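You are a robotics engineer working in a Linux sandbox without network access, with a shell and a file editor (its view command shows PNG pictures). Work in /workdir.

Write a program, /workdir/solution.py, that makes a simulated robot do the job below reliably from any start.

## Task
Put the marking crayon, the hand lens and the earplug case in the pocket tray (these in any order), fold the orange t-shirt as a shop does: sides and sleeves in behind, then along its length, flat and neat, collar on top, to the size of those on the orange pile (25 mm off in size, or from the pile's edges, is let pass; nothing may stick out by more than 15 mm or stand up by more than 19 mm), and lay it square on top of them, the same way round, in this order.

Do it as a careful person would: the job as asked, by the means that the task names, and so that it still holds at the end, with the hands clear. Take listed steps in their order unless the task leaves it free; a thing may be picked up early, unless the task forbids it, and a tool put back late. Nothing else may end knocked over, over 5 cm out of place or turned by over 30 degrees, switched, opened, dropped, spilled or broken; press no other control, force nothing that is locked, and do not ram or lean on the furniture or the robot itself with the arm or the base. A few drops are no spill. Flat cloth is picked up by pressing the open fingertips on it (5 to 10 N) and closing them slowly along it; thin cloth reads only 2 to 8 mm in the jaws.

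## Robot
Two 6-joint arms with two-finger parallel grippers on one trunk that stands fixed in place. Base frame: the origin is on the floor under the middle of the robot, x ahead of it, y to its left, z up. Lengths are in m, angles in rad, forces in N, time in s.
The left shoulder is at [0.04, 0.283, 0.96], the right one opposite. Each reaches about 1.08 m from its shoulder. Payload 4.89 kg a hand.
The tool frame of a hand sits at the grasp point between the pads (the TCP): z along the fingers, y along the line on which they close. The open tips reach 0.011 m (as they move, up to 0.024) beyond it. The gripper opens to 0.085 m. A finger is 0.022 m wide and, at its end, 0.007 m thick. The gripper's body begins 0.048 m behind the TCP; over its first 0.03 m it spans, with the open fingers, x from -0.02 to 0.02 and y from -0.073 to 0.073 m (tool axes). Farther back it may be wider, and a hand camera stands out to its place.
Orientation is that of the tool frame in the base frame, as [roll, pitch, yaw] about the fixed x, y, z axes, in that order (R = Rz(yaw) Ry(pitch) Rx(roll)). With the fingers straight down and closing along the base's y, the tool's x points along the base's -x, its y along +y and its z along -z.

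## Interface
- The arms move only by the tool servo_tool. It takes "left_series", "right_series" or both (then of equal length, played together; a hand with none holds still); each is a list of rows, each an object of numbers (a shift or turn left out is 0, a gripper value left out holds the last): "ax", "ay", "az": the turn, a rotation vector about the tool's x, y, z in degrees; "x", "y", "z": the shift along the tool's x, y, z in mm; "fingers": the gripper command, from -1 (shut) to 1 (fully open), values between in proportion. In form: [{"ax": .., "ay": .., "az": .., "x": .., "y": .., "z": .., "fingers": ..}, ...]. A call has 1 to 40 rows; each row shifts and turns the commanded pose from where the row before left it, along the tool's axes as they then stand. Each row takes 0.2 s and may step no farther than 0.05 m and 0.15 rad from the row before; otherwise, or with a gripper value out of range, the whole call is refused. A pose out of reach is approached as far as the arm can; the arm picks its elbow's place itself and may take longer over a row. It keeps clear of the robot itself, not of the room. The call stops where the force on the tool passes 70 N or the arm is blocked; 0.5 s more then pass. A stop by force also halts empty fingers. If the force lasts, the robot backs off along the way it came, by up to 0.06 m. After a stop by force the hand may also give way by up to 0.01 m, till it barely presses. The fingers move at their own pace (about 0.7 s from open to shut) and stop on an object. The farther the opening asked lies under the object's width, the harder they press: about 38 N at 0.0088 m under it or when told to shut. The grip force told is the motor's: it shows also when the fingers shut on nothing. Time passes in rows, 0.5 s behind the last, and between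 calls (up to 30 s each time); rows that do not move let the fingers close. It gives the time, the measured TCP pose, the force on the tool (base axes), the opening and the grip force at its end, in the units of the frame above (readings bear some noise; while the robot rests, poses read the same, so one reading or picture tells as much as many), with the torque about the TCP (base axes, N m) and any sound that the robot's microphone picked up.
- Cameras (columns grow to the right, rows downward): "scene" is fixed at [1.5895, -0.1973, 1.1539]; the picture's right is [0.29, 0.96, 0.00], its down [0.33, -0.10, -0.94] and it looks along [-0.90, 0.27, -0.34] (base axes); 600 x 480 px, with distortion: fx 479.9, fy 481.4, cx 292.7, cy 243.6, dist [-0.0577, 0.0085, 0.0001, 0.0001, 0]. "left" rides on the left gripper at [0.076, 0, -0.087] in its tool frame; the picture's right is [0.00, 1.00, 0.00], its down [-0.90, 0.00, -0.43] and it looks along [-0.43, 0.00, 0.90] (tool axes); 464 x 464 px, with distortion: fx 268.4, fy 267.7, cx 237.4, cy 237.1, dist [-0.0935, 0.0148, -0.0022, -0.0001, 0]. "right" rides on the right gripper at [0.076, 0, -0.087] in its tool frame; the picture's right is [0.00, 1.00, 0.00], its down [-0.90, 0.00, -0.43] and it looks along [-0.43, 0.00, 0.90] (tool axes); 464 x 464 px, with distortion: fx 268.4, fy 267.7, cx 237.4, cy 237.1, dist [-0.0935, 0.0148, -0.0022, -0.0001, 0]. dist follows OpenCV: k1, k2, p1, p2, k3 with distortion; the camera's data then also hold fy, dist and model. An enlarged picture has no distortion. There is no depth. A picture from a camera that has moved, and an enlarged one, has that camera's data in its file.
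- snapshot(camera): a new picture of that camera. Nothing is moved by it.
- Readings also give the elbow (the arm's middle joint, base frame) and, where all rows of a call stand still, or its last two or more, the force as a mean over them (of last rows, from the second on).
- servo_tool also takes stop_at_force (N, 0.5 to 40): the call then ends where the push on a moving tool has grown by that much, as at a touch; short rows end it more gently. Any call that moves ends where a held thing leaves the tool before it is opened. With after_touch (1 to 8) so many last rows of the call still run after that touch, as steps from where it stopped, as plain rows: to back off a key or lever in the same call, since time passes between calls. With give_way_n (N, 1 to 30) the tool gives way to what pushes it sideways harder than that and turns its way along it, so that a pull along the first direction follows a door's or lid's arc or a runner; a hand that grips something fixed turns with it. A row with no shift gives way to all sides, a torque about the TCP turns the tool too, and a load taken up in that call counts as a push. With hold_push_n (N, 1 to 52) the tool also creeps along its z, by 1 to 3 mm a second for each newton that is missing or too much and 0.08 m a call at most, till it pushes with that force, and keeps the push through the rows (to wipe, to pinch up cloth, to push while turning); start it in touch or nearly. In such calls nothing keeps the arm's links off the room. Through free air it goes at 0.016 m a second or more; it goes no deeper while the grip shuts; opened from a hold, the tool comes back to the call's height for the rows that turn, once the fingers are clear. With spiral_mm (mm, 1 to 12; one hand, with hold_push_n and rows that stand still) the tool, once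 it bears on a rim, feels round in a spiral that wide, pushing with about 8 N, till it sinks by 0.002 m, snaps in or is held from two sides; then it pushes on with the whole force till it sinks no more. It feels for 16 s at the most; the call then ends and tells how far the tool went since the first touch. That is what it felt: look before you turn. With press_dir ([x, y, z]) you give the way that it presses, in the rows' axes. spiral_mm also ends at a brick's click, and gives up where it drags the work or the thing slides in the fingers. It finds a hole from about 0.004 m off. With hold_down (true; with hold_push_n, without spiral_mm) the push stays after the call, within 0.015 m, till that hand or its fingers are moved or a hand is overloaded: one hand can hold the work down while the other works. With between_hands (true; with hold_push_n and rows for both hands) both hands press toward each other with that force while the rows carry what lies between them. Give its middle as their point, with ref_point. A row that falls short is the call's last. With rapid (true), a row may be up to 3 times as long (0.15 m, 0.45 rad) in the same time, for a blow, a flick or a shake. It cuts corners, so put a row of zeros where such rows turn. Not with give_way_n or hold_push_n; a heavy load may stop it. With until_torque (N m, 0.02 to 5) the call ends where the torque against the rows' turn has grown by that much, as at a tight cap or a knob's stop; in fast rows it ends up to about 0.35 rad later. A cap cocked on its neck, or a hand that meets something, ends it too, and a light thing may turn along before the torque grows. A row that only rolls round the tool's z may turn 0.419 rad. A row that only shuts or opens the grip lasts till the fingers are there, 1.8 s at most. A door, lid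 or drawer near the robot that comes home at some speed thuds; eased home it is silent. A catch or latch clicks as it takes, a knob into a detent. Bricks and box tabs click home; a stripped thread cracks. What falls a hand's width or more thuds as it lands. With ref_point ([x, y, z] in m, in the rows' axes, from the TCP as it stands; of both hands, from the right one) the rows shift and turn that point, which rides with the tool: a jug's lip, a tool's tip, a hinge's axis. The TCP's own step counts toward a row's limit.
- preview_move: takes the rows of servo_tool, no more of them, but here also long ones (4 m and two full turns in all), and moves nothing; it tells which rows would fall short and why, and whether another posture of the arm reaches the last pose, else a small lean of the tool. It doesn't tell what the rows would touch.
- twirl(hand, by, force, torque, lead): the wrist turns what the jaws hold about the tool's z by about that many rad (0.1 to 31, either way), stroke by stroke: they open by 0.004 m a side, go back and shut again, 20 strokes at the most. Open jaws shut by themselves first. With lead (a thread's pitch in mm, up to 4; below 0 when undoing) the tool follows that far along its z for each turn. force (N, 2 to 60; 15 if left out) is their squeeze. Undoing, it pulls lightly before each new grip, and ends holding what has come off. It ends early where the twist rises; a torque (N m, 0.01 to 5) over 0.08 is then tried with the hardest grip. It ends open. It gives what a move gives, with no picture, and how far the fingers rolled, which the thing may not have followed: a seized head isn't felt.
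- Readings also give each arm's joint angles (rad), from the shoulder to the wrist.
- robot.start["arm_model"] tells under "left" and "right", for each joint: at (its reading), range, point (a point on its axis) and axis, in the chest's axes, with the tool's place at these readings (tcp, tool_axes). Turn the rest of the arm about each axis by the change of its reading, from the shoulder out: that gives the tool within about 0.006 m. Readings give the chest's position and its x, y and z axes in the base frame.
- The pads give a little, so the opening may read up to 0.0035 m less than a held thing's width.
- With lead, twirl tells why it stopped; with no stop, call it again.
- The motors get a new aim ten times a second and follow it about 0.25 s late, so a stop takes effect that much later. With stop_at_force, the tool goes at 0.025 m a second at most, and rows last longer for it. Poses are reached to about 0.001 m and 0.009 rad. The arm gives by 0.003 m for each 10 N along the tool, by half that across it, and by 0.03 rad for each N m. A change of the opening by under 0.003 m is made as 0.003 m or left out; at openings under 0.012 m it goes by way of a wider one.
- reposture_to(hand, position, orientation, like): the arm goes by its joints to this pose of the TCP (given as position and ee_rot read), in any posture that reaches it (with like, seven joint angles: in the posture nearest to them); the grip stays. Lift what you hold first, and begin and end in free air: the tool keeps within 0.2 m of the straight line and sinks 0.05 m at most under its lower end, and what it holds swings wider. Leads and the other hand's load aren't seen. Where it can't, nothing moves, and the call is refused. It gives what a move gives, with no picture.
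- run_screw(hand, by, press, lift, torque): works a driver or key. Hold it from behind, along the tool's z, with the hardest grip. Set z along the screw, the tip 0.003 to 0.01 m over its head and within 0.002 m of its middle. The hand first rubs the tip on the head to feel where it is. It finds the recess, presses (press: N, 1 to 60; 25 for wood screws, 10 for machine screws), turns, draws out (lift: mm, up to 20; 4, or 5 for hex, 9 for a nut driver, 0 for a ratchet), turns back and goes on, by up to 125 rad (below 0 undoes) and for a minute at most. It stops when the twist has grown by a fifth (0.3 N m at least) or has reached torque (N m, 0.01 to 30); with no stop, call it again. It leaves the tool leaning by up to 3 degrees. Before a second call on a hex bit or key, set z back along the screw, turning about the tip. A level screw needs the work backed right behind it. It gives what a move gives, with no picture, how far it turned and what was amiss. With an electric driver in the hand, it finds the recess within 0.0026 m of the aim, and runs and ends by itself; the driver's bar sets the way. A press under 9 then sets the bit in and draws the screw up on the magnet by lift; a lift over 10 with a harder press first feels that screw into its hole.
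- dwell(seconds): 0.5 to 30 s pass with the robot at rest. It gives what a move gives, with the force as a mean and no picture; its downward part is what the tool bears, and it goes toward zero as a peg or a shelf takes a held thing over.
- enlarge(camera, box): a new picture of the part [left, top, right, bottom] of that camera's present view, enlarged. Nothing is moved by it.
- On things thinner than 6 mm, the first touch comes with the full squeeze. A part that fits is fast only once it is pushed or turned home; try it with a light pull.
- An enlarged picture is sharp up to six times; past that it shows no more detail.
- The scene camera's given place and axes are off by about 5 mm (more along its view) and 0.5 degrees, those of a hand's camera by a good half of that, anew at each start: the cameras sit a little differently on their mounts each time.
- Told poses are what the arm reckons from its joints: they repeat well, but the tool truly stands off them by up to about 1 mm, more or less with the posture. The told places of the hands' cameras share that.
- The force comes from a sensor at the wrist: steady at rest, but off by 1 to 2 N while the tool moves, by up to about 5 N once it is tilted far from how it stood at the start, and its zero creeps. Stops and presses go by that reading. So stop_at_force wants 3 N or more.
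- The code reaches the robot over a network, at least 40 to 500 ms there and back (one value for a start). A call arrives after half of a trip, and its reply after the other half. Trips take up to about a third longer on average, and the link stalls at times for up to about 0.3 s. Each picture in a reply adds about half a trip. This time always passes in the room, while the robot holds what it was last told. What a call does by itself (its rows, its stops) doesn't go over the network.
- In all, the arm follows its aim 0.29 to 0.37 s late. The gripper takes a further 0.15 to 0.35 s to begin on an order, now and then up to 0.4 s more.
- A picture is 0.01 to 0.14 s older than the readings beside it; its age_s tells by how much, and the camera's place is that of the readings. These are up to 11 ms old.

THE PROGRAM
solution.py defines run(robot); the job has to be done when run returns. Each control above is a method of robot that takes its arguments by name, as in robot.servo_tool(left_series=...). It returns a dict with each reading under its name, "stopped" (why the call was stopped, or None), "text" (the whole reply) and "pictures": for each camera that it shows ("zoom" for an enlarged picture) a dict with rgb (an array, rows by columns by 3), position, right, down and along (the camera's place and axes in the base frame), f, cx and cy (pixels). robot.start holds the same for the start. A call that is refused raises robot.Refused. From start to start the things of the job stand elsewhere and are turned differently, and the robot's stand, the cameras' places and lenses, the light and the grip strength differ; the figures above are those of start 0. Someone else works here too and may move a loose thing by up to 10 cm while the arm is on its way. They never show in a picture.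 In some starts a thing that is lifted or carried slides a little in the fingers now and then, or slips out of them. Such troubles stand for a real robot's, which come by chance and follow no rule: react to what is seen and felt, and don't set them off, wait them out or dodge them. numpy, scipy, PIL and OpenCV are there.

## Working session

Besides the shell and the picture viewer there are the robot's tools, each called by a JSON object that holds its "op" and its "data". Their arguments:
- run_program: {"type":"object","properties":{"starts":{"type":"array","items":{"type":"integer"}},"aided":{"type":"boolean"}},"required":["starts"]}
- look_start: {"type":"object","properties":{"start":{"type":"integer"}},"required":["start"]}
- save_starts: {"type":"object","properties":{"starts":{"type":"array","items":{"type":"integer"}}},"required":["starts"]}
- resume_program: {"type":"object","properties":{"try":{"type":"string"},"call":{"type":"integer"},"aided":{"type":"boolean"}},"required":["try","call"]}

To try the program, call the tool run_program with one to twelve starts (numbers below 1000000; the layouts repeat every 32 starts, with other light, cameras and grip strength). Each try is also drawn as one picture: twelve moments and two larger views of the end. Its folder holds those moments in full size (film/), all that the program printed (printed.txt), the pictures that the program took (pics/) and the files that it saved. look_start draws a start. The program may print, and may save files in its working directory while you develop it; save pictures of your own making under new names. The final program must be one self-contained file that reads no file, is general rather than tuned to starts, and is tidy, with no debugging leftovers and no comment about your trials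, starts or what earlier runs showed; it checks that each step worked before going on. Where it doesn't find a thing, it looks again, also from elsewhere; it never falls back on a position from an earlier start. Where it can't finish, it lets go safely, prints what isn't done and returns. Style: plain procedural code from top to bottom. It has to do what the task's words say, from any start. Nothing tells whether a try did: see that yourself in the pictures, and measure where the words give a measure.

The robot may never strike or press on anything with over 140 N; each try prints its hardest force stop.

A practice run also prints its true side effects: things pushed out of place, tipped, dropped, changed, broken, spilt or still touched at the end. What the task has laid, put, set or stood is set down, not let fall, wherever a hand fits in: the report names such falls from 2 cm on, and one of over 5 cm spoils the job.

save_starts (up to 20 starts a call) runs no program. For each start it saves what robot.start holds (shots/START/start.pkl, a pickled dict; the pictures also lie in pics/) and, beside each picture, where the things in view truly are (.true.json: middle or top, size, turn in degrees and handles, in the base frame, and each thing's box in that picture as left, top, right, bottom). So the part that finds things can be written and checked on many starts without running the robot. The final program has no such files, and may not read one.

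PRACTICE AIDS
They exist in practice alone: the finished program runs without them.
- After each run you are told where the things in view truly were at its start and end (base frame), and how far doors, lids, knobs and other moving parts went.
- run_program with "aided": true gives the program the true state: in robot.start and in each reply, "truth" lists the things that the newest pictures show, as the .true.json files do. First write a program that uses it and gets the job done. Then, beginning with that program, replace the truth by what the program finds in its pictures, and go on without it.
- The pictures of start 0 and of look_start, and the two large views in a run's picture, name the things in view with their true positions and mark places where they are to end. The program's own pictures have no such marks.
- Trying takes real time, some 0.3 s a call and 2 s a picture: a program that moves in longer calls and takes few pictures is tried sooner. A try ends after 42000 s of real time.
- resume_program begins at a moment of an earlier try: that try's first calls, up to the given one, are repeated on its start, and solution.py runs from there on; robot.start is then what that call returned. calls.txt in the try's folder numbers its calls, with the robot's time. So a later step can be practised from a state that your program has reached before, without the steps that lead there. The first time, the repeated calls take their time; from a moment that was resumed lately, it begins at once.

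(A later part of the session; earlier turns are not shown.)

```bash
cd /workdir; ls; ls src dev tmp | head -100; wc -l src/*
```

```text
dev
pics
runs
shots
solution.py
src
start0
tmp
dev:
big.py
build.py
caps.py
fake.py
heapfit.py
lib0.py
m.py
sheet.py
tv.py
tv2.py
view.py

src:
a_base.py
a_base_old.py
b_vision.py
b_vision_old.py
c_items.py
d_cloth.py
d_cloth_old.py
e_run.py
x1.py
x2.py

tmp:
a.png
b.png
exp007.py
f.png
f1.txt
f101.png
f2.txt
f301.png
fake_start0
fake_start1
fake_start10
fake_start101
fake_start11
fake_start12
fake_start13
fake_start14
fake_start15
fake_start16
fake_start17
fake_start18
fake_start19
fake_start2
fake_start20
fake_start21
fake_start22
fake_start23
fake_start24
fake_start25
fake_start256
fake_start26
fake_start27
fake_start28
fake_start288
fake_start29
fake_start3
fake_start30
fake_start31
fake_start32
fake_start33
fake_start4
fake_start5
fake_start6
fake_start64
fake_start66
fake_start7
fake_start8
fake_start9
fake_start96
lens.pk
log.txt
m.png
m2.png
mont.py
o.png
o1.png
o2.png
s1.png
s2.png
scene0.png
scene1.png
scene2.png
scene3.png
src_013
t.py
t2.py
t3.py
t4.py
t5.py
t6.py
t7.py
t8.py
t9.py
   260 src/a_base.py
   206 src/a_base_old.py
   277 src/b_vision.py
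   189 src/b_vision_old.py
   239 src/c_items.py
   413 src/d_cloth.py
   323 src/d_cloth_old.py
    41 src/e_run.py
   202 src/x1.py
    44 src/x2.py
  2194 total
```

```bash
cd /workdir; cat src/a_base.py
```

```text
import cv2
import numpy as np
from scipy import ndimage, stats
from scipy.spatial.transform import Rotation
import os, pickle, time  #DBG

# A hand's pose is [x, y, z, yaw, lean_x, lean_y] in m and degrees: the fingers point down, are
# turned by yaw (0: closing along y, camera toward the robot) and then lean toward (lean_x, lean_y).

TABLE = 0.74
TRAY_HEIGHT = 0.03
PILE_HEIGHT = 0.039
SHIRT_LENGTH = 0.665
PRINT_WIDTH = 0.186
PRINT_TO_SHOULDER = 0.205
ITEMS = {"marking crayon": (0.09, 0.018), "earplug case": (0.055, 0.038), "hand lens": (0.055, 0.025)}
HANDS = ("left", "right")
SIDE = {"left": 1, "right": -1}
DOWN = np.diag([-1.0, 1.0, -1.0])
FULL_GAP = 0.085
OTHER = {"left": "right", "right": "left"}
OTHER_VIEWS = ((0.0, 0.0), (0.06, -0.15), (0.06, 0.15), (-0.04, -0.25), (-0.04, 0.25))
GIVE = np.array([0.00015, 0.00015, 0.0003])

state = {}
V = {}  #DBG


class Trouble(Exception):
    """A step cannot be finished."""

def log(*a):  #DBG
    with open("log.txt", "a") as f:  #DBG
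        print("[%.0f|%.1f]" % (time.time() - state["t0"], state["reply"]["time"]), *[np.round(v, 3) if isinstance(v, (np.ndarray, float)) else v for v in a], file=f)  #DBG
def st():  #DBG
    r = state["reply"]  #DBG
    return " | ".join("%s %s F%s g%.1f/%.0f" % (h[0], np.round(r[h + "_position"], 3), r[h + "_wrist_force"], r[h + "_finger_gap"] * 1000, r[h + "_grip_force"]) for h in HANDS)  #DBG
def shirt_truth():  #DBG
    for t in state.get("truth") or []:  #DBG
        if t["name"] == "orange t-shirt":  #DBG
            return t  #DBG
def film(tag):  #DBG
    state["tag"] = tag; picture("scene"); t = shirt_truth()  #DBG
    log(tag, st(), *([t.get(k) for k in ("own_corners", "neck", "top_z")] if t else []))  #DBG

# ---------------------------------------------------------------- geometry


def unit(degrees):
    return np.array([np.cos(np.radians(degrees)), np.sin(np.radians(degrees))])


def heading(v):
    return float(np.degrees(np.arctan2(v[1], v[0])))


def turned(v, degrees):
    c, s = unit(degrees)
    return np.asarray(v, float) @ np.array([[c, s], [-s, c]])


def wrap(angle, period=360):
    return (angle + period / 2) % period - period / 2


def make_pose(xy, z, yaw=0.0, lean=(0.0, 0.0)):
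    return np.array([xy[0], xy[1], z, yaw, lean[0], lean[1]], float)


def at_height(pose, z):
    return np.r_[pose[:2], z, pose[3:]]


def swing(lean):
    return cv2.Rodrigues(np.radians([lean[1], -lean[0], 0.0]))[0]


def axes_of(pose):
    c, s = unit(pose[3])
    return swing(pose[4:]) @ np.array([[c, -s, 0], [s, c, 0], [0, 0, 1]]) @ DOWN


def pose_of(position, axes):
    z = axes[:, 2]
    lean = np.degrees(np.arccos(np.clip(-z[2], -1, 1))) * unit(heading(z))
    return np.r_[position, heading((swing(lean).T @ axes @ DOWN)[:, 0]), lean]


def tip_length(gap):
    """How far the fingertips stand out beyond the TCP at this opening."""
    return float(np.interp(gap, [0.02, 0.04, 0.06, 0.085], [0.0236, 0.0219, 0.0184, 0.0104]))


def reachable(hand, pose, spare=0.004):
    """Whether the arm reaches the pose, with its wrist and camera clear of the table."""
    axes = axes_of(pose)
    base = np.array([0.06, 0.42 * SIDE[hand], 0.96])
    offset = -0.133 * SIDE[hand]
    wrist = pose[:3] - 0.242 * axes[:, 2] - base
    radius = np.hypot(wrist[0], wrist[1])
    if radius < 0.2:
        return False
    across = np.r_[unit(heading(wrist) - np.degrees(np.arcsin(offset / radius)) + 90), 0]
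    outward = np.cross(axes[:, 2], across)
    outward /= np.linalg.norm(outward)
    forearm_end = wrist - offset * across - 0.1 * outward
    camera = pose[:3] + axes @ [0.076, 0, -0.087]
    return bool(np.linalg.norm(forearm_end) < 0.816 - spare
                and outward @ axes[:, 0] < 0.965
                and base[2] + forearm_end[2] > TABLE + 0.115
                and camera[2] > TABLE + 0.055)


def outward_of(hand, xy):
    """The heading in which a lean gains the hand most reach at this spot."""
    return heading(np.asarray(xy) - [0.06, 0.29 * SIDE[hand]])


def leaned(hand, pose):
    """The pose with the least extra lean that brings it within reach."""
    options = (pose + np.r_[0, 0, 0, 0, extra * unit(outward_of(hand, pose[:2]))] for extra in range(0, 50, 2))
    return next((option for option in options if reachable(hand, option)), pose)


def tips_at(hand, xy, height, yaw, lean=(0.0, 0.0), gap=0.0, toward=None, most=74):
    """The pose with the fingertips at this height over a spot, leaning on as far as reach demands, or None."""
    toward = outward_of(hand, xy) if toward is None else toward
    for extra in range(0, most + 1, 2):
        pose = make_pose(xy, TABLE + height, yaw, np.asarray(lean) + extra * unit(toward))
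        axes = axes_of(pose)
        pose[:3] -= tip_length(gap) * axes[:, 2]
        pose[2] += 0.011 * abs(axes[2, 0]) + (gap / 2 + 0.007) * abs(axes[2, 1])
        if reachable(hand, pose):
            return pose
    return None


def level_tips(hand, xy, height, yaw, gap, lean=(0.0, 0.0), most=36):
    """As tips_at, but leaning on only square to the jaws, so that neither fingertip rises over the other."""
    toward = yaw if unit(yaw) @ unit(outward_of(hand, xy)) > 0 else yaw + 180
    return tips_at(hand, xy, height, yaw, lean, gap, toward, most)


def raised(pose, by):
    return at_height(pose, pose[2] + by)


def shifted(pose, step, up=0.0):
    return pose + np.r_[step, up, 0, 0, 0]


# ---------------------------------------------------------------- motion


def reading(hand, name):
    return np.array(state["reply"][hand + "_" + name], float)


def measured(hand):
    axes = Rotation.from_euler("xyz", reading(hand, "ee_rot")).as_matrix()
    return pose_of(reading(hand, "position"), axes)


def where(hand):
    """The pose that the hand was last sent to."""
    return state["aim"][hand].copy()


def finger_value(gap):
    return float(np.clip(2 * gap / FULL_GAP - 1, -1, 1))


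def play(tracks, gaps=None, **options):
    """Runs one pose a row for each hand in tracks; gaps gives the opening of each row or of all."""
    count = len(next(iter(tracks.values())))
    for first in range(0, count, 40):
        series = {}
        for hand, track in tracks.items():
            before, rows = state["aim"][hand], []
            gap = (gaps or {}).get(hand)
            for i, pose in enumerate(track[first:first + 40], first):
                axes = axes_of(before)
                shift = axes.T @ (pose[:3] - before[:3]) * 1000
                turn = Rotation.from_matrix(axes.T @ axes_of(pose)).as_rotvec(degrees=True)
                row = {k: round(float(v), 4) for k, v in zip(("x", "y", "z", "ax", "ay", "az"), np.r_[shift, turn])}
                if gap is not None:
                    state["gap"][hand] = gap[i] if np.ndim(gap) else gap
                    row["fingers"] = finger_value(state["gap"][hand])
                rows.append(row)
                before = pose
            series[hand + "_series"] = rows
            state["aim"][hand] = np.array(before, float)
        reply = state["reply"] = state["robot"].servo_tool(**series, **options)
        stopped = reply["stopped"]
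        for hand in tracks:
            aim, now = state["aim"][hand], measured(hand)
            axes = axes_of(now)
            now[:3] -= axes @ (GIVE * (axes.T @ reading(hand, "wrist_force")))
            now[3] = aim[3] + wrap(now[3] - aim[3])
            miss = now[:2] - aim[:2] if "hold_push_n" in options else now[:3] - aim[:3]
            if not stopped and np.linalg.norm(miss) > 0.012:
                stopped = "the %s hand fell short" % hand
                log("SHORT", hand, aim, now, reply["text"][:200].replace("\n", " "))  #DBG
            state["aim"][hand] = now
        if stopped:
            if "as much as was asked" not in stopped: log("STOP", stopped[:120], st())  #DBG
            return stopped
    return None


def move(ways, step=0.048, gaps=None, **options):
    """Moves each hand through its list of poses, the hands together. Returns why it stopped, or None."""
    turn = 20 if options.get("rapid") else 8
    tracks = {hand: [] for hand in ways}
    now = {hand: where(hand) for hand in ways}
    for goals in zip(*ways.values()):
        change = {hand: np.asarray(goal, float) - now[hand] for hand, goal in zip(ways, goals)}
        count = max(max(np.linalg.norm(d[:3]) / step, np.linalg.norm(d[3:]) / turn) for d in change.values())
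        count = max(1, int(np.ceil(count)))
        for hand in ways:
            tracks[hand] += [now[hand] + change[hand] * (i + 1) / count for i in range(count)]
            now[hand] = tracks[hand][-1]
    return play(tracks, gaps, **options)


def travel(goals, gaps=None, clear=0.885):
    """Takes empty hands to their goals by way of a clear height."""
    if any(goal is None for goal in goals.values()):
        raise Trouble("a place is out of reach")
    for rapid in (True, False, False):
        ways = {hand: [] for hand in goals}
        if any(where(hand)[2] < clear - 0.03 for hand in goals):
            for hand in goals:
                ways[hand] += [leaned(hand, at_height(where(hand), max(where(hand)[2], clear)))]
        for hand, goal in goals.items():
            ways[hand] = 2 * ways[hand] + [goal if goal[2] >= clear else leaned(hand, at_height(goal, clear))]
        stopped = move(ways, 0.11 if rapid else 0.048, gaps, rapid=rapid)
        if not stopped and any(goal[2] < clear for goal in goals.values()):
            stopped = move({hand: [goal] for hand, goal in goals.items()}, 0.025)
        if not stopped:
            return
        move({hand: [raised(where(hand), 0.03) - [0.03, 0, 0, 0, 0, 0]] for hand in goals})
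    raise Trouble("the hands cannot get to their places")


def set_gaps(gaps):
    return play({hand: [where(hand)] for hand in gaps}, gaps)


def gap_of(hand):
    return float(reading(hand, "finger_gap"))


def grips_something(hand):
    return gap_of(hand) > 0.0012 and state["gap"][hand] < gap_of(hand) - 0.001


def parking(hand):
    return make_pose((0.5, 0.6 * SIDE[hand]), 1.08)
```

```bash
cd /workdir; cat src/b_vision.py
```

```text
# ---------------------------------------------------------------- vision


def picture(camera):
    reply = state["robot"].snapshot(camera=camera)
    state["truth"] = reply.get("truth"); state["n"] = state.get("n", 0) + 1  #DBG
    pickle.dump((dict(reply["pictures"][camera], camera=camera), reply.get("truth")), open("p%03d_%s_%s.pkl" % (state["n"], state.get("tag", ""), camera), "wb"))  #DBG
    return reply["pictures"][camera]


def look_down(hand, y, x=0.66):
    return leaned(hand, make_pose((x, y), 1.22, 0, (12, 0)))


def look_round(shift=(0.0, 0.0), apart=0.25):
    """A picture from each hand, from high over the table."""
    travel({hand: look_down(hand, state["middle"] + apart * SIDE[hand] + shift[1], 0.66 + shift[0]) for hand in HANDS},
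           {hand: FULL_GAP for hand in HANDS})
    return [picture(hand) for hand in HANDS]


def project(pic, points):
    """Pixels of base-frame points, and their undistorted directions in the picture."""
    d = np.asarray(points, float) - pic["position"]
    depth = np.maximum(d @ pic["along"], 1e-3)
    x, y = d @ pic["right"] / depth, d @ pic["down"] / depth
    k1, k2, p1, p2, k3 = pic["dist"]
    r2 = np.minimum(x * x + y * y, 2.5)
    gain = 1 + r2 * (k1 + r2 * (k2 + r2 * k3))
    u = x * gain + 2 * p1 * x * y + p2 * (r2 + 2 * x * x)
    v = y * gain + p1 * (r2 + 2 * y * y) + 2 * p2 * x * y
    return pic["cx"] + pic["f"] * u, pic["cy"] + pic["fy"] * v, x, y


def top_view(pics, height, box=(0.46, 1.22, -1.0, 0.9), res=0.002):
    """Hands' pictures laid on one level over the table (rows along x, columns along y), the table made white.

    Each spot is taken from the nearest camera that sees it.
    """
    x, y = np.meshgrid(np.arange(box[0], box[1], res), np.arange(box[2], box[3], res), indexing="ij")
    spots = np.stack([x, y, np.full_like(x, TABLE + height)], -1)
    rgb, eye = np.zeros(spots.shape, np.float32), np.full(spots.shape, 9.0, np.float32)
    for pic in pics:
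        u, v, right, down = project(pic, spots)
        rows, columns = pic["rgb"].shape[:2]
        clear_of_fingers = (down < 0.125) | ((np.abs(right) < 0.24) & (down < 0.5))
        use = (u > 1) & (u < columns - 2) & (v > 1) & (v < rows - 2) & clear_of_fingers
        use &= np.abs(y - pic["position"][1]) < np.abs(y - eye[..., 1])
        laid = cv2.remap(pic["rgb"], np.float32(np.clip(u, -9, 9999)), np.float32(np.clip(v, -9, 9999)), cv2.INTER_LINEAR)
        pixels = pic["rgb"][:rows * 3 // 5:3, ::3].reshape(-1, 3).astype(np.float32)
        grey = pixels[(np.ptp(pixels, axis=1) < 0.22 * pixels.max(1)) & (pixels.max(1) > 70)]
        white = np.percentile(grey, 65, axis=0) if len(grey) > 100 else np.full(3, 160.0)
        rgb[use], eye[use] = laid[use] / white, pic["position"]
    hue, saturation, value = cv2.split(cv2.cvtColor(rgb, cv2.COLOR_RGB2HSV))
    return dict(rgb=rgb, hue=hue, saturation=saturation, value=value, seen=eye[..., 2] < 9, eye=eye,
                x=x, y=y, xy=spots[..., :2], height=height, res=res)


def box_round(xy, reach):
    return xy[0] - reach, xy[0] + reach, xy[1] - reach, xy[1] + reach


def disc(view, diameter):
    n = int(diameter / view["res"]) | 1
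    return cv2.getStructuringElement(cv2.MORPH_ELLIPSE, (n, n))


def opened(view, mask, diameter):
    return cv2.morphologyEx(mask.astype(np.uint8), cv2.MORPH_OPEN, disc(view, diameter)) > 0


def closed(view, mask, diameter):
    return cv2.morphologyEx(mask.astype(np.uint8), cv2.MORPH_CLOSE, disc(view, diameter)) > 0


def grown(view, mask, margin):
    return cv2.dilate(mask.astype(np.uint8), disc(view, 2 * margin)) > 0


def coloured(view, name):
    low, high, saturation = dict(orange=(3, 36, 0.42), yellow=(37, 64, 0.45), green=(85, 170, 0.14),
                                 blue=(200, 240, 0.36), purple=(242, 352, 0.2))[name]
    return (view["hue"] > low) & (view["hue"] < high) & (view["saturation"] > saturation) & (view["value"] > 0.14)


def blobs(view, mask, least_area):
    """The connected parts of a mask with their holes filled, the largest first."""
    outlines = cv2.findContours(mask.astype(np.uint8), cv2.RETR_EXTERNAL, cv2.CHAIN_APPROX_SIMPLE)[0]
    return [cv2.drawContours(np.zeros(mask.shape, np.uint8), [outline], -1, 1, cv2.FILLED) > 0
            for outline in sorted(outlines, key=cv2.contourArea, reverse=True)
            if cv2.contourArea(outline) * view["res"] ** 2 >= least_area]


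def area_of(view, mask):
    return mask.sum() * view["res"] ** 2


def rectangle(points):
    """The least rectangle round the points; its heading is that of the long side."""
    centre, (a, b), angle = cv2.minAreaRect((points * 1000).astype(np.float32))
    if a < b:
        a, b, angle = b, a, angle + 90
    return dict(centre=np.array(centre) / 1000, length=a / 1000, width=b / 1000, heading=wrap(angle, 180))


def inside(rect, points, margin=0.0):
    local = turned(np.asarray(points) - rect["centre"], -rect["heading"])
    return (np.abs(local[..., 0]) < rect["length"] / 2 + margin) & (np.abs(local[..., 1]) < rect["width"] / 2 + margin)


def spot_of(rect, along, across=0.0):
    return rect["centre"] + turned([along, across], rect["heading"])


def corners_of(rect):
    return np.array([spot_of(rect, a * rect["length"] / 2, b * rect["width"] / 2) for a in (-1, 1) for b in (-1, 1)])


def hidden_by(view, rect, height, margin):
    """The part of a view that shows a block of this outline and height."""
    eye = view["eye"]
    scale = (eye[..., 2:] - TABLE - height) / (eye[..., 2:] - TABLE - view["height"])
    return inside(rect, view["xy"], margin) | inside(rect, eye[..., :2] + (view["xy"] - eye[..., :2]) * scale, margin)


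def wholly_seen(view, mask):
    return not (grown(view, mask, 0.006) & ~view["seen"]).any()


def edge_line(points, outward, low, high):
    """The outline's edge on one side, between two places along it: the heading of its normal and its offset."""
    local = turned(points, -outward)
    places = np.arange(low, high, 0.01)
    far = np.array([local[np.abs(local[:, 1] - place) < 0.005, 0].max(initial=-9) for place in places])
    if (far > -9).sum() < 5:
        raise Trouble("an edge of the shirt cannot be made out")
    slope, offset = stats.theilslopes(far[far > -9], places[far > -9], method="joint")[:2]
    return outward - np.degrees(np.arctan(slope)), offset / np.hypot(1, slope)


def ends_of(points, normal, offset, inset):
    """The two spots of a line that lie just inside the outline, from right to left as seen along its normal."""
    local = turned(points, -normal)
    along = local[np.abs(local[:, 0] - offset) < 0.008, 1]
    if len(along) == 0:
        raise Trouble("a fold line misses the shirt")
    return turned([offset, along.min() + inset], normal), turned([offset, along.max() - inset], normal)


def find_table_edge(pics):
    """The x of the table's near edge: the sharp line along y that all pictures have at the same place."""
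    scores = []
    for pic in pics:
        view = top_view([pic], 0.0)
        grey = cv2.blur(view["rgb"].mean(2), (21, 1))
        step = np.abs(grey[3:] - grey[:-3])
        fair = ndimage.minimum_filter(view["seen"] & (view["saturation"] < 0.2), (9, 21))[2:-1]
        sharp = step - ndimage.median_filter(step, (15, 1))
        scores.append((np.minimum(sharp, 0.03) * fair).sum(1) / np.maximum(fair.sum(1), 150))
    score = np.min([ndimage.maximum_filter1d(s, 7) for s in scores], 0) + 0.2 * np.mean(scores, 0)
    x = view["x"][2:-1, 0]
    return float(x[np.argmax(np.where(x < 0.8, score, -1))])


def find_table_end(pic, start, side):
    """The y at which the table's top ends, on going outward from start to the left (1) or right (-1)."""
    view = top_view([pic], 0.0, (state["edge"] + 0.03, state["edge"] + 0.45, start - 0.4, start + 0.4))
    colour = cv2.blur(view["rgb"], (1, 21))
    step = np.abs(colour[:, 3:] - colour[:, :-3]).max(2)
    fair = ndimage.minimum_filter(view["seen"], (21, 9))[:, 2:-1]
    sharp = np.median(np.where(fair, step - ndimage.median_filter(step, (1, 15)), 1), 0)
    beyond = (view["y"][0, 2:-1] - start) * side
    return start + side * beyond[(beyond > 0) & (sharp > 0.02)].min(initial=0.35)


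def find_tray(pic):
    view = top_view([pic], TRAY_HEIGHT - 0.004)
    for blob in blobs(view, opened(view, closed(view, coloured(view, "blue"), 0.008), 0.004), 0.012):
        rect = rectangle(view["xy"][blob])
        if 0.19 < rect["length"] < 0.26 and 0.115 < rect["width"] < 0.18 and wholly_seen(view, blob):
            return rect
    return None


def find_pile(pic, near=None, beside=None):
    """The outline of the pile of folded shirts; it is to cover the spot near, and the outline beside is no part of it."""
    view = top_view([pic], state["pile_height"] - 0.007, (0.36, 1.26, -1.1, 0.5))
    mask = coloured(view, "orange") & ~(inside(beside, view["xy"], 0.012) if beside else np.False_)
    for blob in blobs(view, opened(view, mask, 0.006), 0.06):
        rect = rectangle(view["xy"][blob])
        full = area_of(view, blob) > 0.84 * rect["length"] * rect["width"]
        if (full and 1.1 < rect["length"] / rect["width"] < 1.5 and wholly_seen(view, blob)
                and (near is None or inside(rect, near))):
            return rect
    return None


def find_shirt(pics, height=0.006):
    """The loose shirt: the points that it covers, and those of the print on its chest."""
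    view = top_view(pics, height)
    free = ~hidden_by(view, state["pile"], PILE_HEIGHT, 0.008)
    cloth = closed(view, (coloured(view, "orange") | coloured(view, "purple")) & free, 0.008)
    found = blobs(view, opened(view, cloth, 0.006), 0.02)
    cv2.imwrite(state.get("tag", "") + ".png", np.clip(view["rgb"][..., ::-1] * 170, 0, 255).astype(np.uint8))  #DBG
    if not found:
        return None
    red, blue = view["rgb"][..., 0], view["rgb"][..., 2]
    printed = (red < 1.5 * blue) & ~grown(view, ~found[0], 0.008)
    ink = blobs(view, closed(view, opened(view, printed, 0.006), 0.03), 0.001)
    return dict(points=view["xy"][found[0]], area=area_of(view, found[0]), ink=view["xy"][ink[0]] if ink else None)


def lens_ring(view, allowed):
    """The middle of the hand lens's black ring: the darkest round spot without colour that is no part of a line."""
    chroma = view["saturation"] * view["value"]
    black = np.clip(0.7 - view["value"], 0, 0.3) * (chroma < 0.12) * view["seen"]
    spot, around = [cv2.filter2D(black, -1, disc(view, size) / disc(view, size).sum()) for size in (0.022, 0.06)]
    steps = [np.round(0.024 / view["res"] * unit(angle)).astype(int) for angle in range(0, 180, 15)]
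    flanked = np.max([np.minimum(np.roll(spot, step, (0, 1)), np.roll(spot, -step, (0, 1))) for step in steps], 0)
    fair = allowed & ~grown(view, coloured(view, "orange"), 0.009) & ~grown(view, ~view["seen"], 0.02)
    score = (spot - 1.5 * around - flanked) * fair
    best = np.unravel_index(np.argmax(score), score.shape)
    state["score"] = score[best]  #DBG
    return view["xy"][best] if score[best] > 0.055 else None


def lens_heading(view, ring):
    """The way from the ring to the steel cover: the cover's sides and end show as edges there."""
    grey = cv2.GaussianBlur(view["rgb"].mean(2), (0, 0), 0.0007 / view["res"])
    plain = ~grown(view, coloured(view, "orange") | coloured(view, "green") | coloured(view, "yellow"), 0.002)
    gx, gy = [np.where(plain, g, 0) / view["res"] for g in np.gradient(grey)]

    def edge(angle, along, across, normal):
        spots = ring + turned(np.stack(np.broadcast_arrays(along, across), -1), angle)
        index = np.moveaxis((spots - view["xy"][0, 0]) / view["res"], -1, 0)
        n = unit(angle + normal)
        slope = n[0] * ndimage.map_coordinates(gx, index, order=1) + n[1] * ndimage.map_coordinates(gy, index, order=1)
        return np.sqrt(np.abs(slope.mean(1)).max())

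    run = np.linspace(0.016, 0.037, 12)[None]
    side = np.linspace(0.006, 0.016, 11)[:, None]
    end = np.linspace(0.036, 0.048, 13)[:, None]
    return max(range(-180, 180, 4), key=lambda a: edge(a, run, side, 90) + edge(a, run, -side, 90)
               + edge(a, end, np.linspace(-0.007, 0.007, 8)[None], 0))


def find_item(view, name, allowed):
    """The outline of a small item among the allowed spots of a view, or None."""
    length, width = ITEMS[name]
    if name == "hand lens":
        ring = lens_ring(view, allowed)
        if ring is None:
            return None
        angle = lens_heading(view, ring)
        return dict(centre=ring + 0.018 * unit(angle), heading=wrap(angle, 180), length=length, width=width)
    mask = coloured(view, "green" if name == "earplug case" else "yellow") & allowed
    for blob in blobs(view, grown(view, mask, 0.004), 0.3 * length * width):
        rect = rectangle(view["xy"][blob & mask])
        if 0.45 * length < rect["length"] < 1.5 * length and rect["width"] > width - 0.011:
            return dict(rect, length=length, width=width)
    return None


def items_in_tray(view):
    """The names of the small things in the tray. The lens shows on its blue floor as a patch of steel and black."""
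    tray, names = state["tray"], []
    patch = inside(tray, view["xy"], -0.018) & ((view["saturation"] < 0.24) | (view["value"] < 0.25))
    for name in ("marking crayon", "earplug case"):
        item = find_item(view, name, inside(tray, view["xy"], 0.05))
        if item and inside(tray, item["centre"], -0.01):
            names.append(name)
            patch &= ~inside(item, view["xy"], 0.007)
    if 0.0004 < area_of(view, opened(view, patch, 0.006)) < 0.0025:
        names.append("hand lens")
    return names
```

```bash
cd /workdir; cat src/c_items.py
```

```text
# ---------------------------------------------------------------- the small things


def find_places():
    """Finds the table's edge, the tray and the pile."""
    state.update(middle=-0.05, tray=None, pile=None, pile_height=PILE_HEIGHT)
    for shift in OTHER_VIEWS:
        pics = look_round(shift, 0.36)
        if shift == OTHER_VIEWS[0]:
            state["edge"] = find_table_edge(pics)
        note_places(pics)
        if state["tray"] and state["pile"]:
            state["home"] = dict(tray=state["tray"], pile=state["pile"])
            state["ends"] = (find_table_end(pics[1], corners_of(state["pile"])[:, 1].min() - 0.01, -1),
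                             find_table_end(pics[0], corners_of(state["tray"])[:, 1].max() + 0.01, 1))
            state["middle"] = state["tray"]["centre"][1] - 0.43
            state["size"] = state["pile"]["length"], min(state["pile"]["width"], 0.775 * state["pile"]["length"])
            log("places", state["edge"], state["tray"], state["pile"])  #DBG
            return
    raise Trouble("the tray or the pile cannot be found")


def note_places(pics):
    """Takes the places of tray and pile from a look round. Tells whether the tray is in view."""
    tray = find_tray(pics[0])
    state["tray"] = tray or state["tray"]
    state["pile"] = find_pile(pics[1]) or state["pile"]
    return tray is not None


def on_table(view):
    return ((view["x"] > state["edge"] + 0.004) & (view["y"] > state["pile"]["centre"][1] - 0.18)
            & (view["y"] < state["tray"]["centre"][1] + 0.16))


def clutter_in(view, item, others):
    """What a finger must not land on beside an item."""
    mask = coloured(view, "orange") | (coloured(view, "blue") & inside(state["tray"], view["xy"], 0.01))
    for other in others:
        mask |= inside(other, view["xy"], 0.002)
    return mask & ~inside(item, view["xy"], 0.003)


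def grip_for(hand, item, view, others):
    """How the hand can take an item with both fingers clear of everything else, or None."""
    clutter = view["xy"][clutter_in(view, item, others)]
    options = [(0.0, 0, item["width"])]
    if item["length"] < 0.06:
        options.append((0.0, 90, item["length"]))
    options += [(share * item["length"], 0, item["width"]) for share in (0.16, -0.16, 0.3, -0.3)]
    for room in (0.022, 0.014):
        for along, turn, width in options:
            spot, yaw = spot_of(item, along), wrap(item["heading"] + turn, 180)
            fingers = dict(centre=spot, heading=yaw, length=0.022, width=width + room + 0.014)
            if inside(fingers, clutter, 0.003).sum() * view["res"] ** 2 < 1e-5:
                pose = level_tips(hand, spot, 0.004, yaw, width, most=22 if hand == "left" else 34)
                if pose is not None:
                    return dict(pose=pose, width=width, gap=width + room, item=item)
    return None


def holds(hand, grip):
    return abs(gap_of(hand) - grip["width"]) < 0.4 * grip["width"] and reading(hand, "grip_force") > 5


def pick_up(hand, name, grip, others):
    """Looks at the item from close by and takes it. Returns the grip, or None."""
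    travel({OTHER[hand]: parking(OTHER[hand])})
    for _ in range(3):
        travel({hand: leaned(hand, raised(grip["pose"], 0.095))}, {hand: FULL_GAP})
        before = grip["item"]["centre"]
        view = top_view([picture(hand)], 0.011, box_round(before, 0.15), 0.001)
        near = np.linalg.norm(view["xy"] - before, axis=2) < (0.055 if name == "hand lens" else 0.2)
        item = find_item(view, name, on_table(view) & near)
        grip = item and grip_for(hand, item, view, others)
        log("close", hand, name, item, grip and grip["pose"])  #DBG
        if not grip:
            return None
        if np.linalg.norm(item["centre"] - before) < 0.025:
            break
    pose = grip["pose"]
    stopped = (move({hand: [leaned(hand, raised(pose, 0.06)), raised(pose, 0.026)]}, 0.03, {hand: grip["gap"]})
               or move({hand: [pose]}, 0.005, stop_at_force=6))
    if stopped and where(hand)[2] > pose[2] + 0.005:
        if not lies_on_cloth(view, item):
            return None
        move({hand: [raised(where(hand), 0.005)]})
    set_gaps({hand: grip["width"] - 0.009})
    if holds(hand, grip):
        move({hand: [raised(where(hand), 0.015)]})
    log("picked", st())  #DBG
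    if holds(hand, grip):
        return grip
    set_gaps({hand: FULL_GAP})
    return None


def lies_on_cloth(view, item):
    rim = inside(item, view["xy"], 0.02) & ~inside(item, view["xy"], 0.006) & view["seen"]
    return rim.any() and coloured(view, "orange")[rim].mean() > 0.7


def placing_pose(hand, grip, centre, direction, floor):
    """The pose that lays the held item at a spot, its length along the given heading."""
    pose, item = grip["pose"], grip["item"]
    turn = wrap(direction - item["heading"], 180)
    for turn in sorted((turn, turn - 180, turn + 180), key=lambda t: abs(pose[3] + t)):
        xy = centre + turned(pose[:2] - item["centre"], turn)
        place = make_pose(xy, pose[2] + floor, pose[3] + turn, turned(pose[4:], turn))
        if abs(place[3]) <= 125 and reachable(hand, place):
            return place
    return None


def carry_item(hand, grip, place):
    """Takes the held item, low over the cloth, to above its place. Tells whether it is still held."""
    over = [leaned(hand, at_height(pose, grip["pose"][2] + 0.085)) for pose in (where(hand), place)]
    for _ in range(2):
        if move({hand: over}) and holds(hand, grip):
            over = over[1:]
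        else:
            break
    return holds(hand, grip)


def set_down(hand, grip, place):
    if not move({hand: [raised(place, 0.025)]}, 0.03):
        move({hand: [raised(place, -0.002)]}, 0.005, stop_at_force=4)
    log("set down", place[2], st())  #DBG
    set_gaps({hand: grip["width"] + 0.016})
    move({hand: [leaned(hand, raised(where(hand), 0.06))]}, 0.03)


def tray_has_moved(pic):
    tray = state["tray"]
    view = top_view([pic], TRAY_HEIGHT / 2, box_round(tray["centre"], 0.25))
    blue = opened(view, coloured(view, "blue"), 0.006)
    bare = opened(view, view["seen"] & (view["saturation"] < 0.25) & (view["value"] > 0.6), 0.03)
    wrong = (blue & ~inside(tray, view["xy"], 0.018)) | (bare & inside(tray, view["xy"], -0.018))
    log("tray check", area_of(view, wrong))  #DBG
    return area_of(view, wrong) > 0.0015


def put_in_tray(name, grip):
    slot = 0.062 * (list(ITEMS).index(name) - 1)
    for _ in range(3):
        tray = state["tray"]
        centre = tray["centre"] + slot * unit(tray["heading"])
        for lean in (1.0, 0.5, 0.0):
            place = placing_pose("left", dict(grip, pose=grip["pose"] * [1, 1, 1, 1, lean, lean]), centre, tray["heading"] + 90, 0.004)
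            if place is not None:
                break
        else:
            raise Trouble("the tray is out of reach")
        if not carry_item("left", grip, place):
            return
        if not tray_has_moved(picture("left")):
            break
        move({"left": [leaned("left", make_pose(tray["centre"] - [0.06, 0], 1.12, 0, (8, 0)))]})
        state["tray"] = find_tray(picture("left")) or tray
    set_down("left", grip, place)


def hand_over(grip, view, others):
    """Lays what the right hand holds on a free spot that the left hand reaches."""
    clutter = clutter_in(view, grip["item"], others) | ~view["seen"]
    room = ndimage.distance_transform_edt(~clutter) * view["res"]
    left, right = [np.linalg.norm(view["xy"] - [0.06, 0.42 * SIDE[hand]], axis=2) for hand in HANDS]
    cost = (2 * np.maximum(left - 0.9, 0) + 30 * np.maximum(0.055 - room, 0) + 0.5 * view["y"]
            + 9 * ((view["x"] < state["edge"] + 0.05) | (left > 0.985) | (right > 0.88)))
    spot = view["xy"][np.unravel_index(np.argmin(cost), cost.shape)]
    place = placing_pose("right", grip, spot, outward_of("left", spot), 0.0)
    log("relay", spot, place)  #DBG
    if place is None:
        place = grip["pose"]
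    if carry_item("right", grip, place):
        set_down("right", grip, place)


def slide_clear(item, view, others):
    """Slides an item that cannot be gripped where it lies to a freer and nearer spot, with a fingertip on it."""
    hand = "right" if item["centre"][1] < state["middle"] + 0.1 else "left"
    clutter = view["xy"][clutter_in(view, item, others)]

    def merit(step):
        room = [np.linalg.norm(clutter - item["centre"] - share * step, axis=1).min(initial=0.06) for share in (0.4, 1)]
        spot = item["centre"] + step
        reach = np.linalg.norm(spot - [0.06, 0.42 * SIDE[hand]])
        return sum(room) - max(reach - 0.9, 0) - (spot[0] < state["edge"] + 0.05)

    step = max((0.05 * unit(angle) for angle in range(0, 360, 20)), key=merit)
    start = tips_at(hand, item["centre"], 0.06, wrap(outward_of(hand, item["centre"]), 180))
    log("slide", item, step)  #DBG
    travel({OTHER[hand]: parking(OTHER[hand])})
    travel({hand: start}, {hand: 0.0})
    if move({hand: [raised(start, -0.052)]}, 0.005, stop_at_force=3):
        move({hand: [shifted(where(hand), step)]}, 0.008, hold_push_n=4)


def stow_items():
    """Puts the small things in the tray; what the left hand cannot reach, the right hand brings to it."""
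    misses, stowed, last_seen, in_vain = 0, [], {}, []
    for _ in range(22):
        state["tag"] = "I"  #DBG
        pics = look_round(OTHER_VIEWS[misses % len(OTHER_VIEWS)])
        view = top_view(pics, 0.012)
        if note_places(pics):
            stowed = items_in_tray(view)
        if len(stowed) == len(ITEMS):
            return
        area = {name: on_table(view) for name in ITEMS}
        area["hand lens"] &= ~inside(state["tray"], view["xy"], 0.004)
        for spot in in_vain[-2:]:
            area["hand lens"] &= np.linalg.norm(view["xy"] - spot, axis=2) > 0.045
        found = {name: find_item(view, name, area[name]) for name in ITEMS if name not in stowed}
        loose = {name: item for name, item in found.items() if item and not inside(state["tray"], item["centre"], -0.01)}
        log("items", {n: i and (np.round(i["centre"], 3).tolist(), round(i["heading"])) for n, i in found.items()}, stowed, state.get("score"))  #DBG
        if not loose:
            misses, in_vain = misses + 1, []
            continue
        last_seen.update(loose)
        others = {name: [item for other, item in last_seen.items() if other not in [name] + stowed] for name in loose}
        plans = ((hand, name, grip_for(hand, item, view, others[name])) for hand in HANDS for name, item in loose.items())
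        hand, name, grip = next((plan for plan in plans if plan[2]), (None, next(iter(loose)), None))
        if not grip:
            slide_clear(name, loose[name], view, others[name])
            continue
        grip = pick_up(hand, name, grip, others[name])
        if not grip:
            misses += 1
            in_vain += [loose[name]["centre"]] * (name == "hand lens")
        elif hand == "left":
            put_in_tray(name, grip)
            misses = 0
        else:
            hand_over(grip, view, others[name])
    raise Trouble("not all of the small things could be put in the tray")
```

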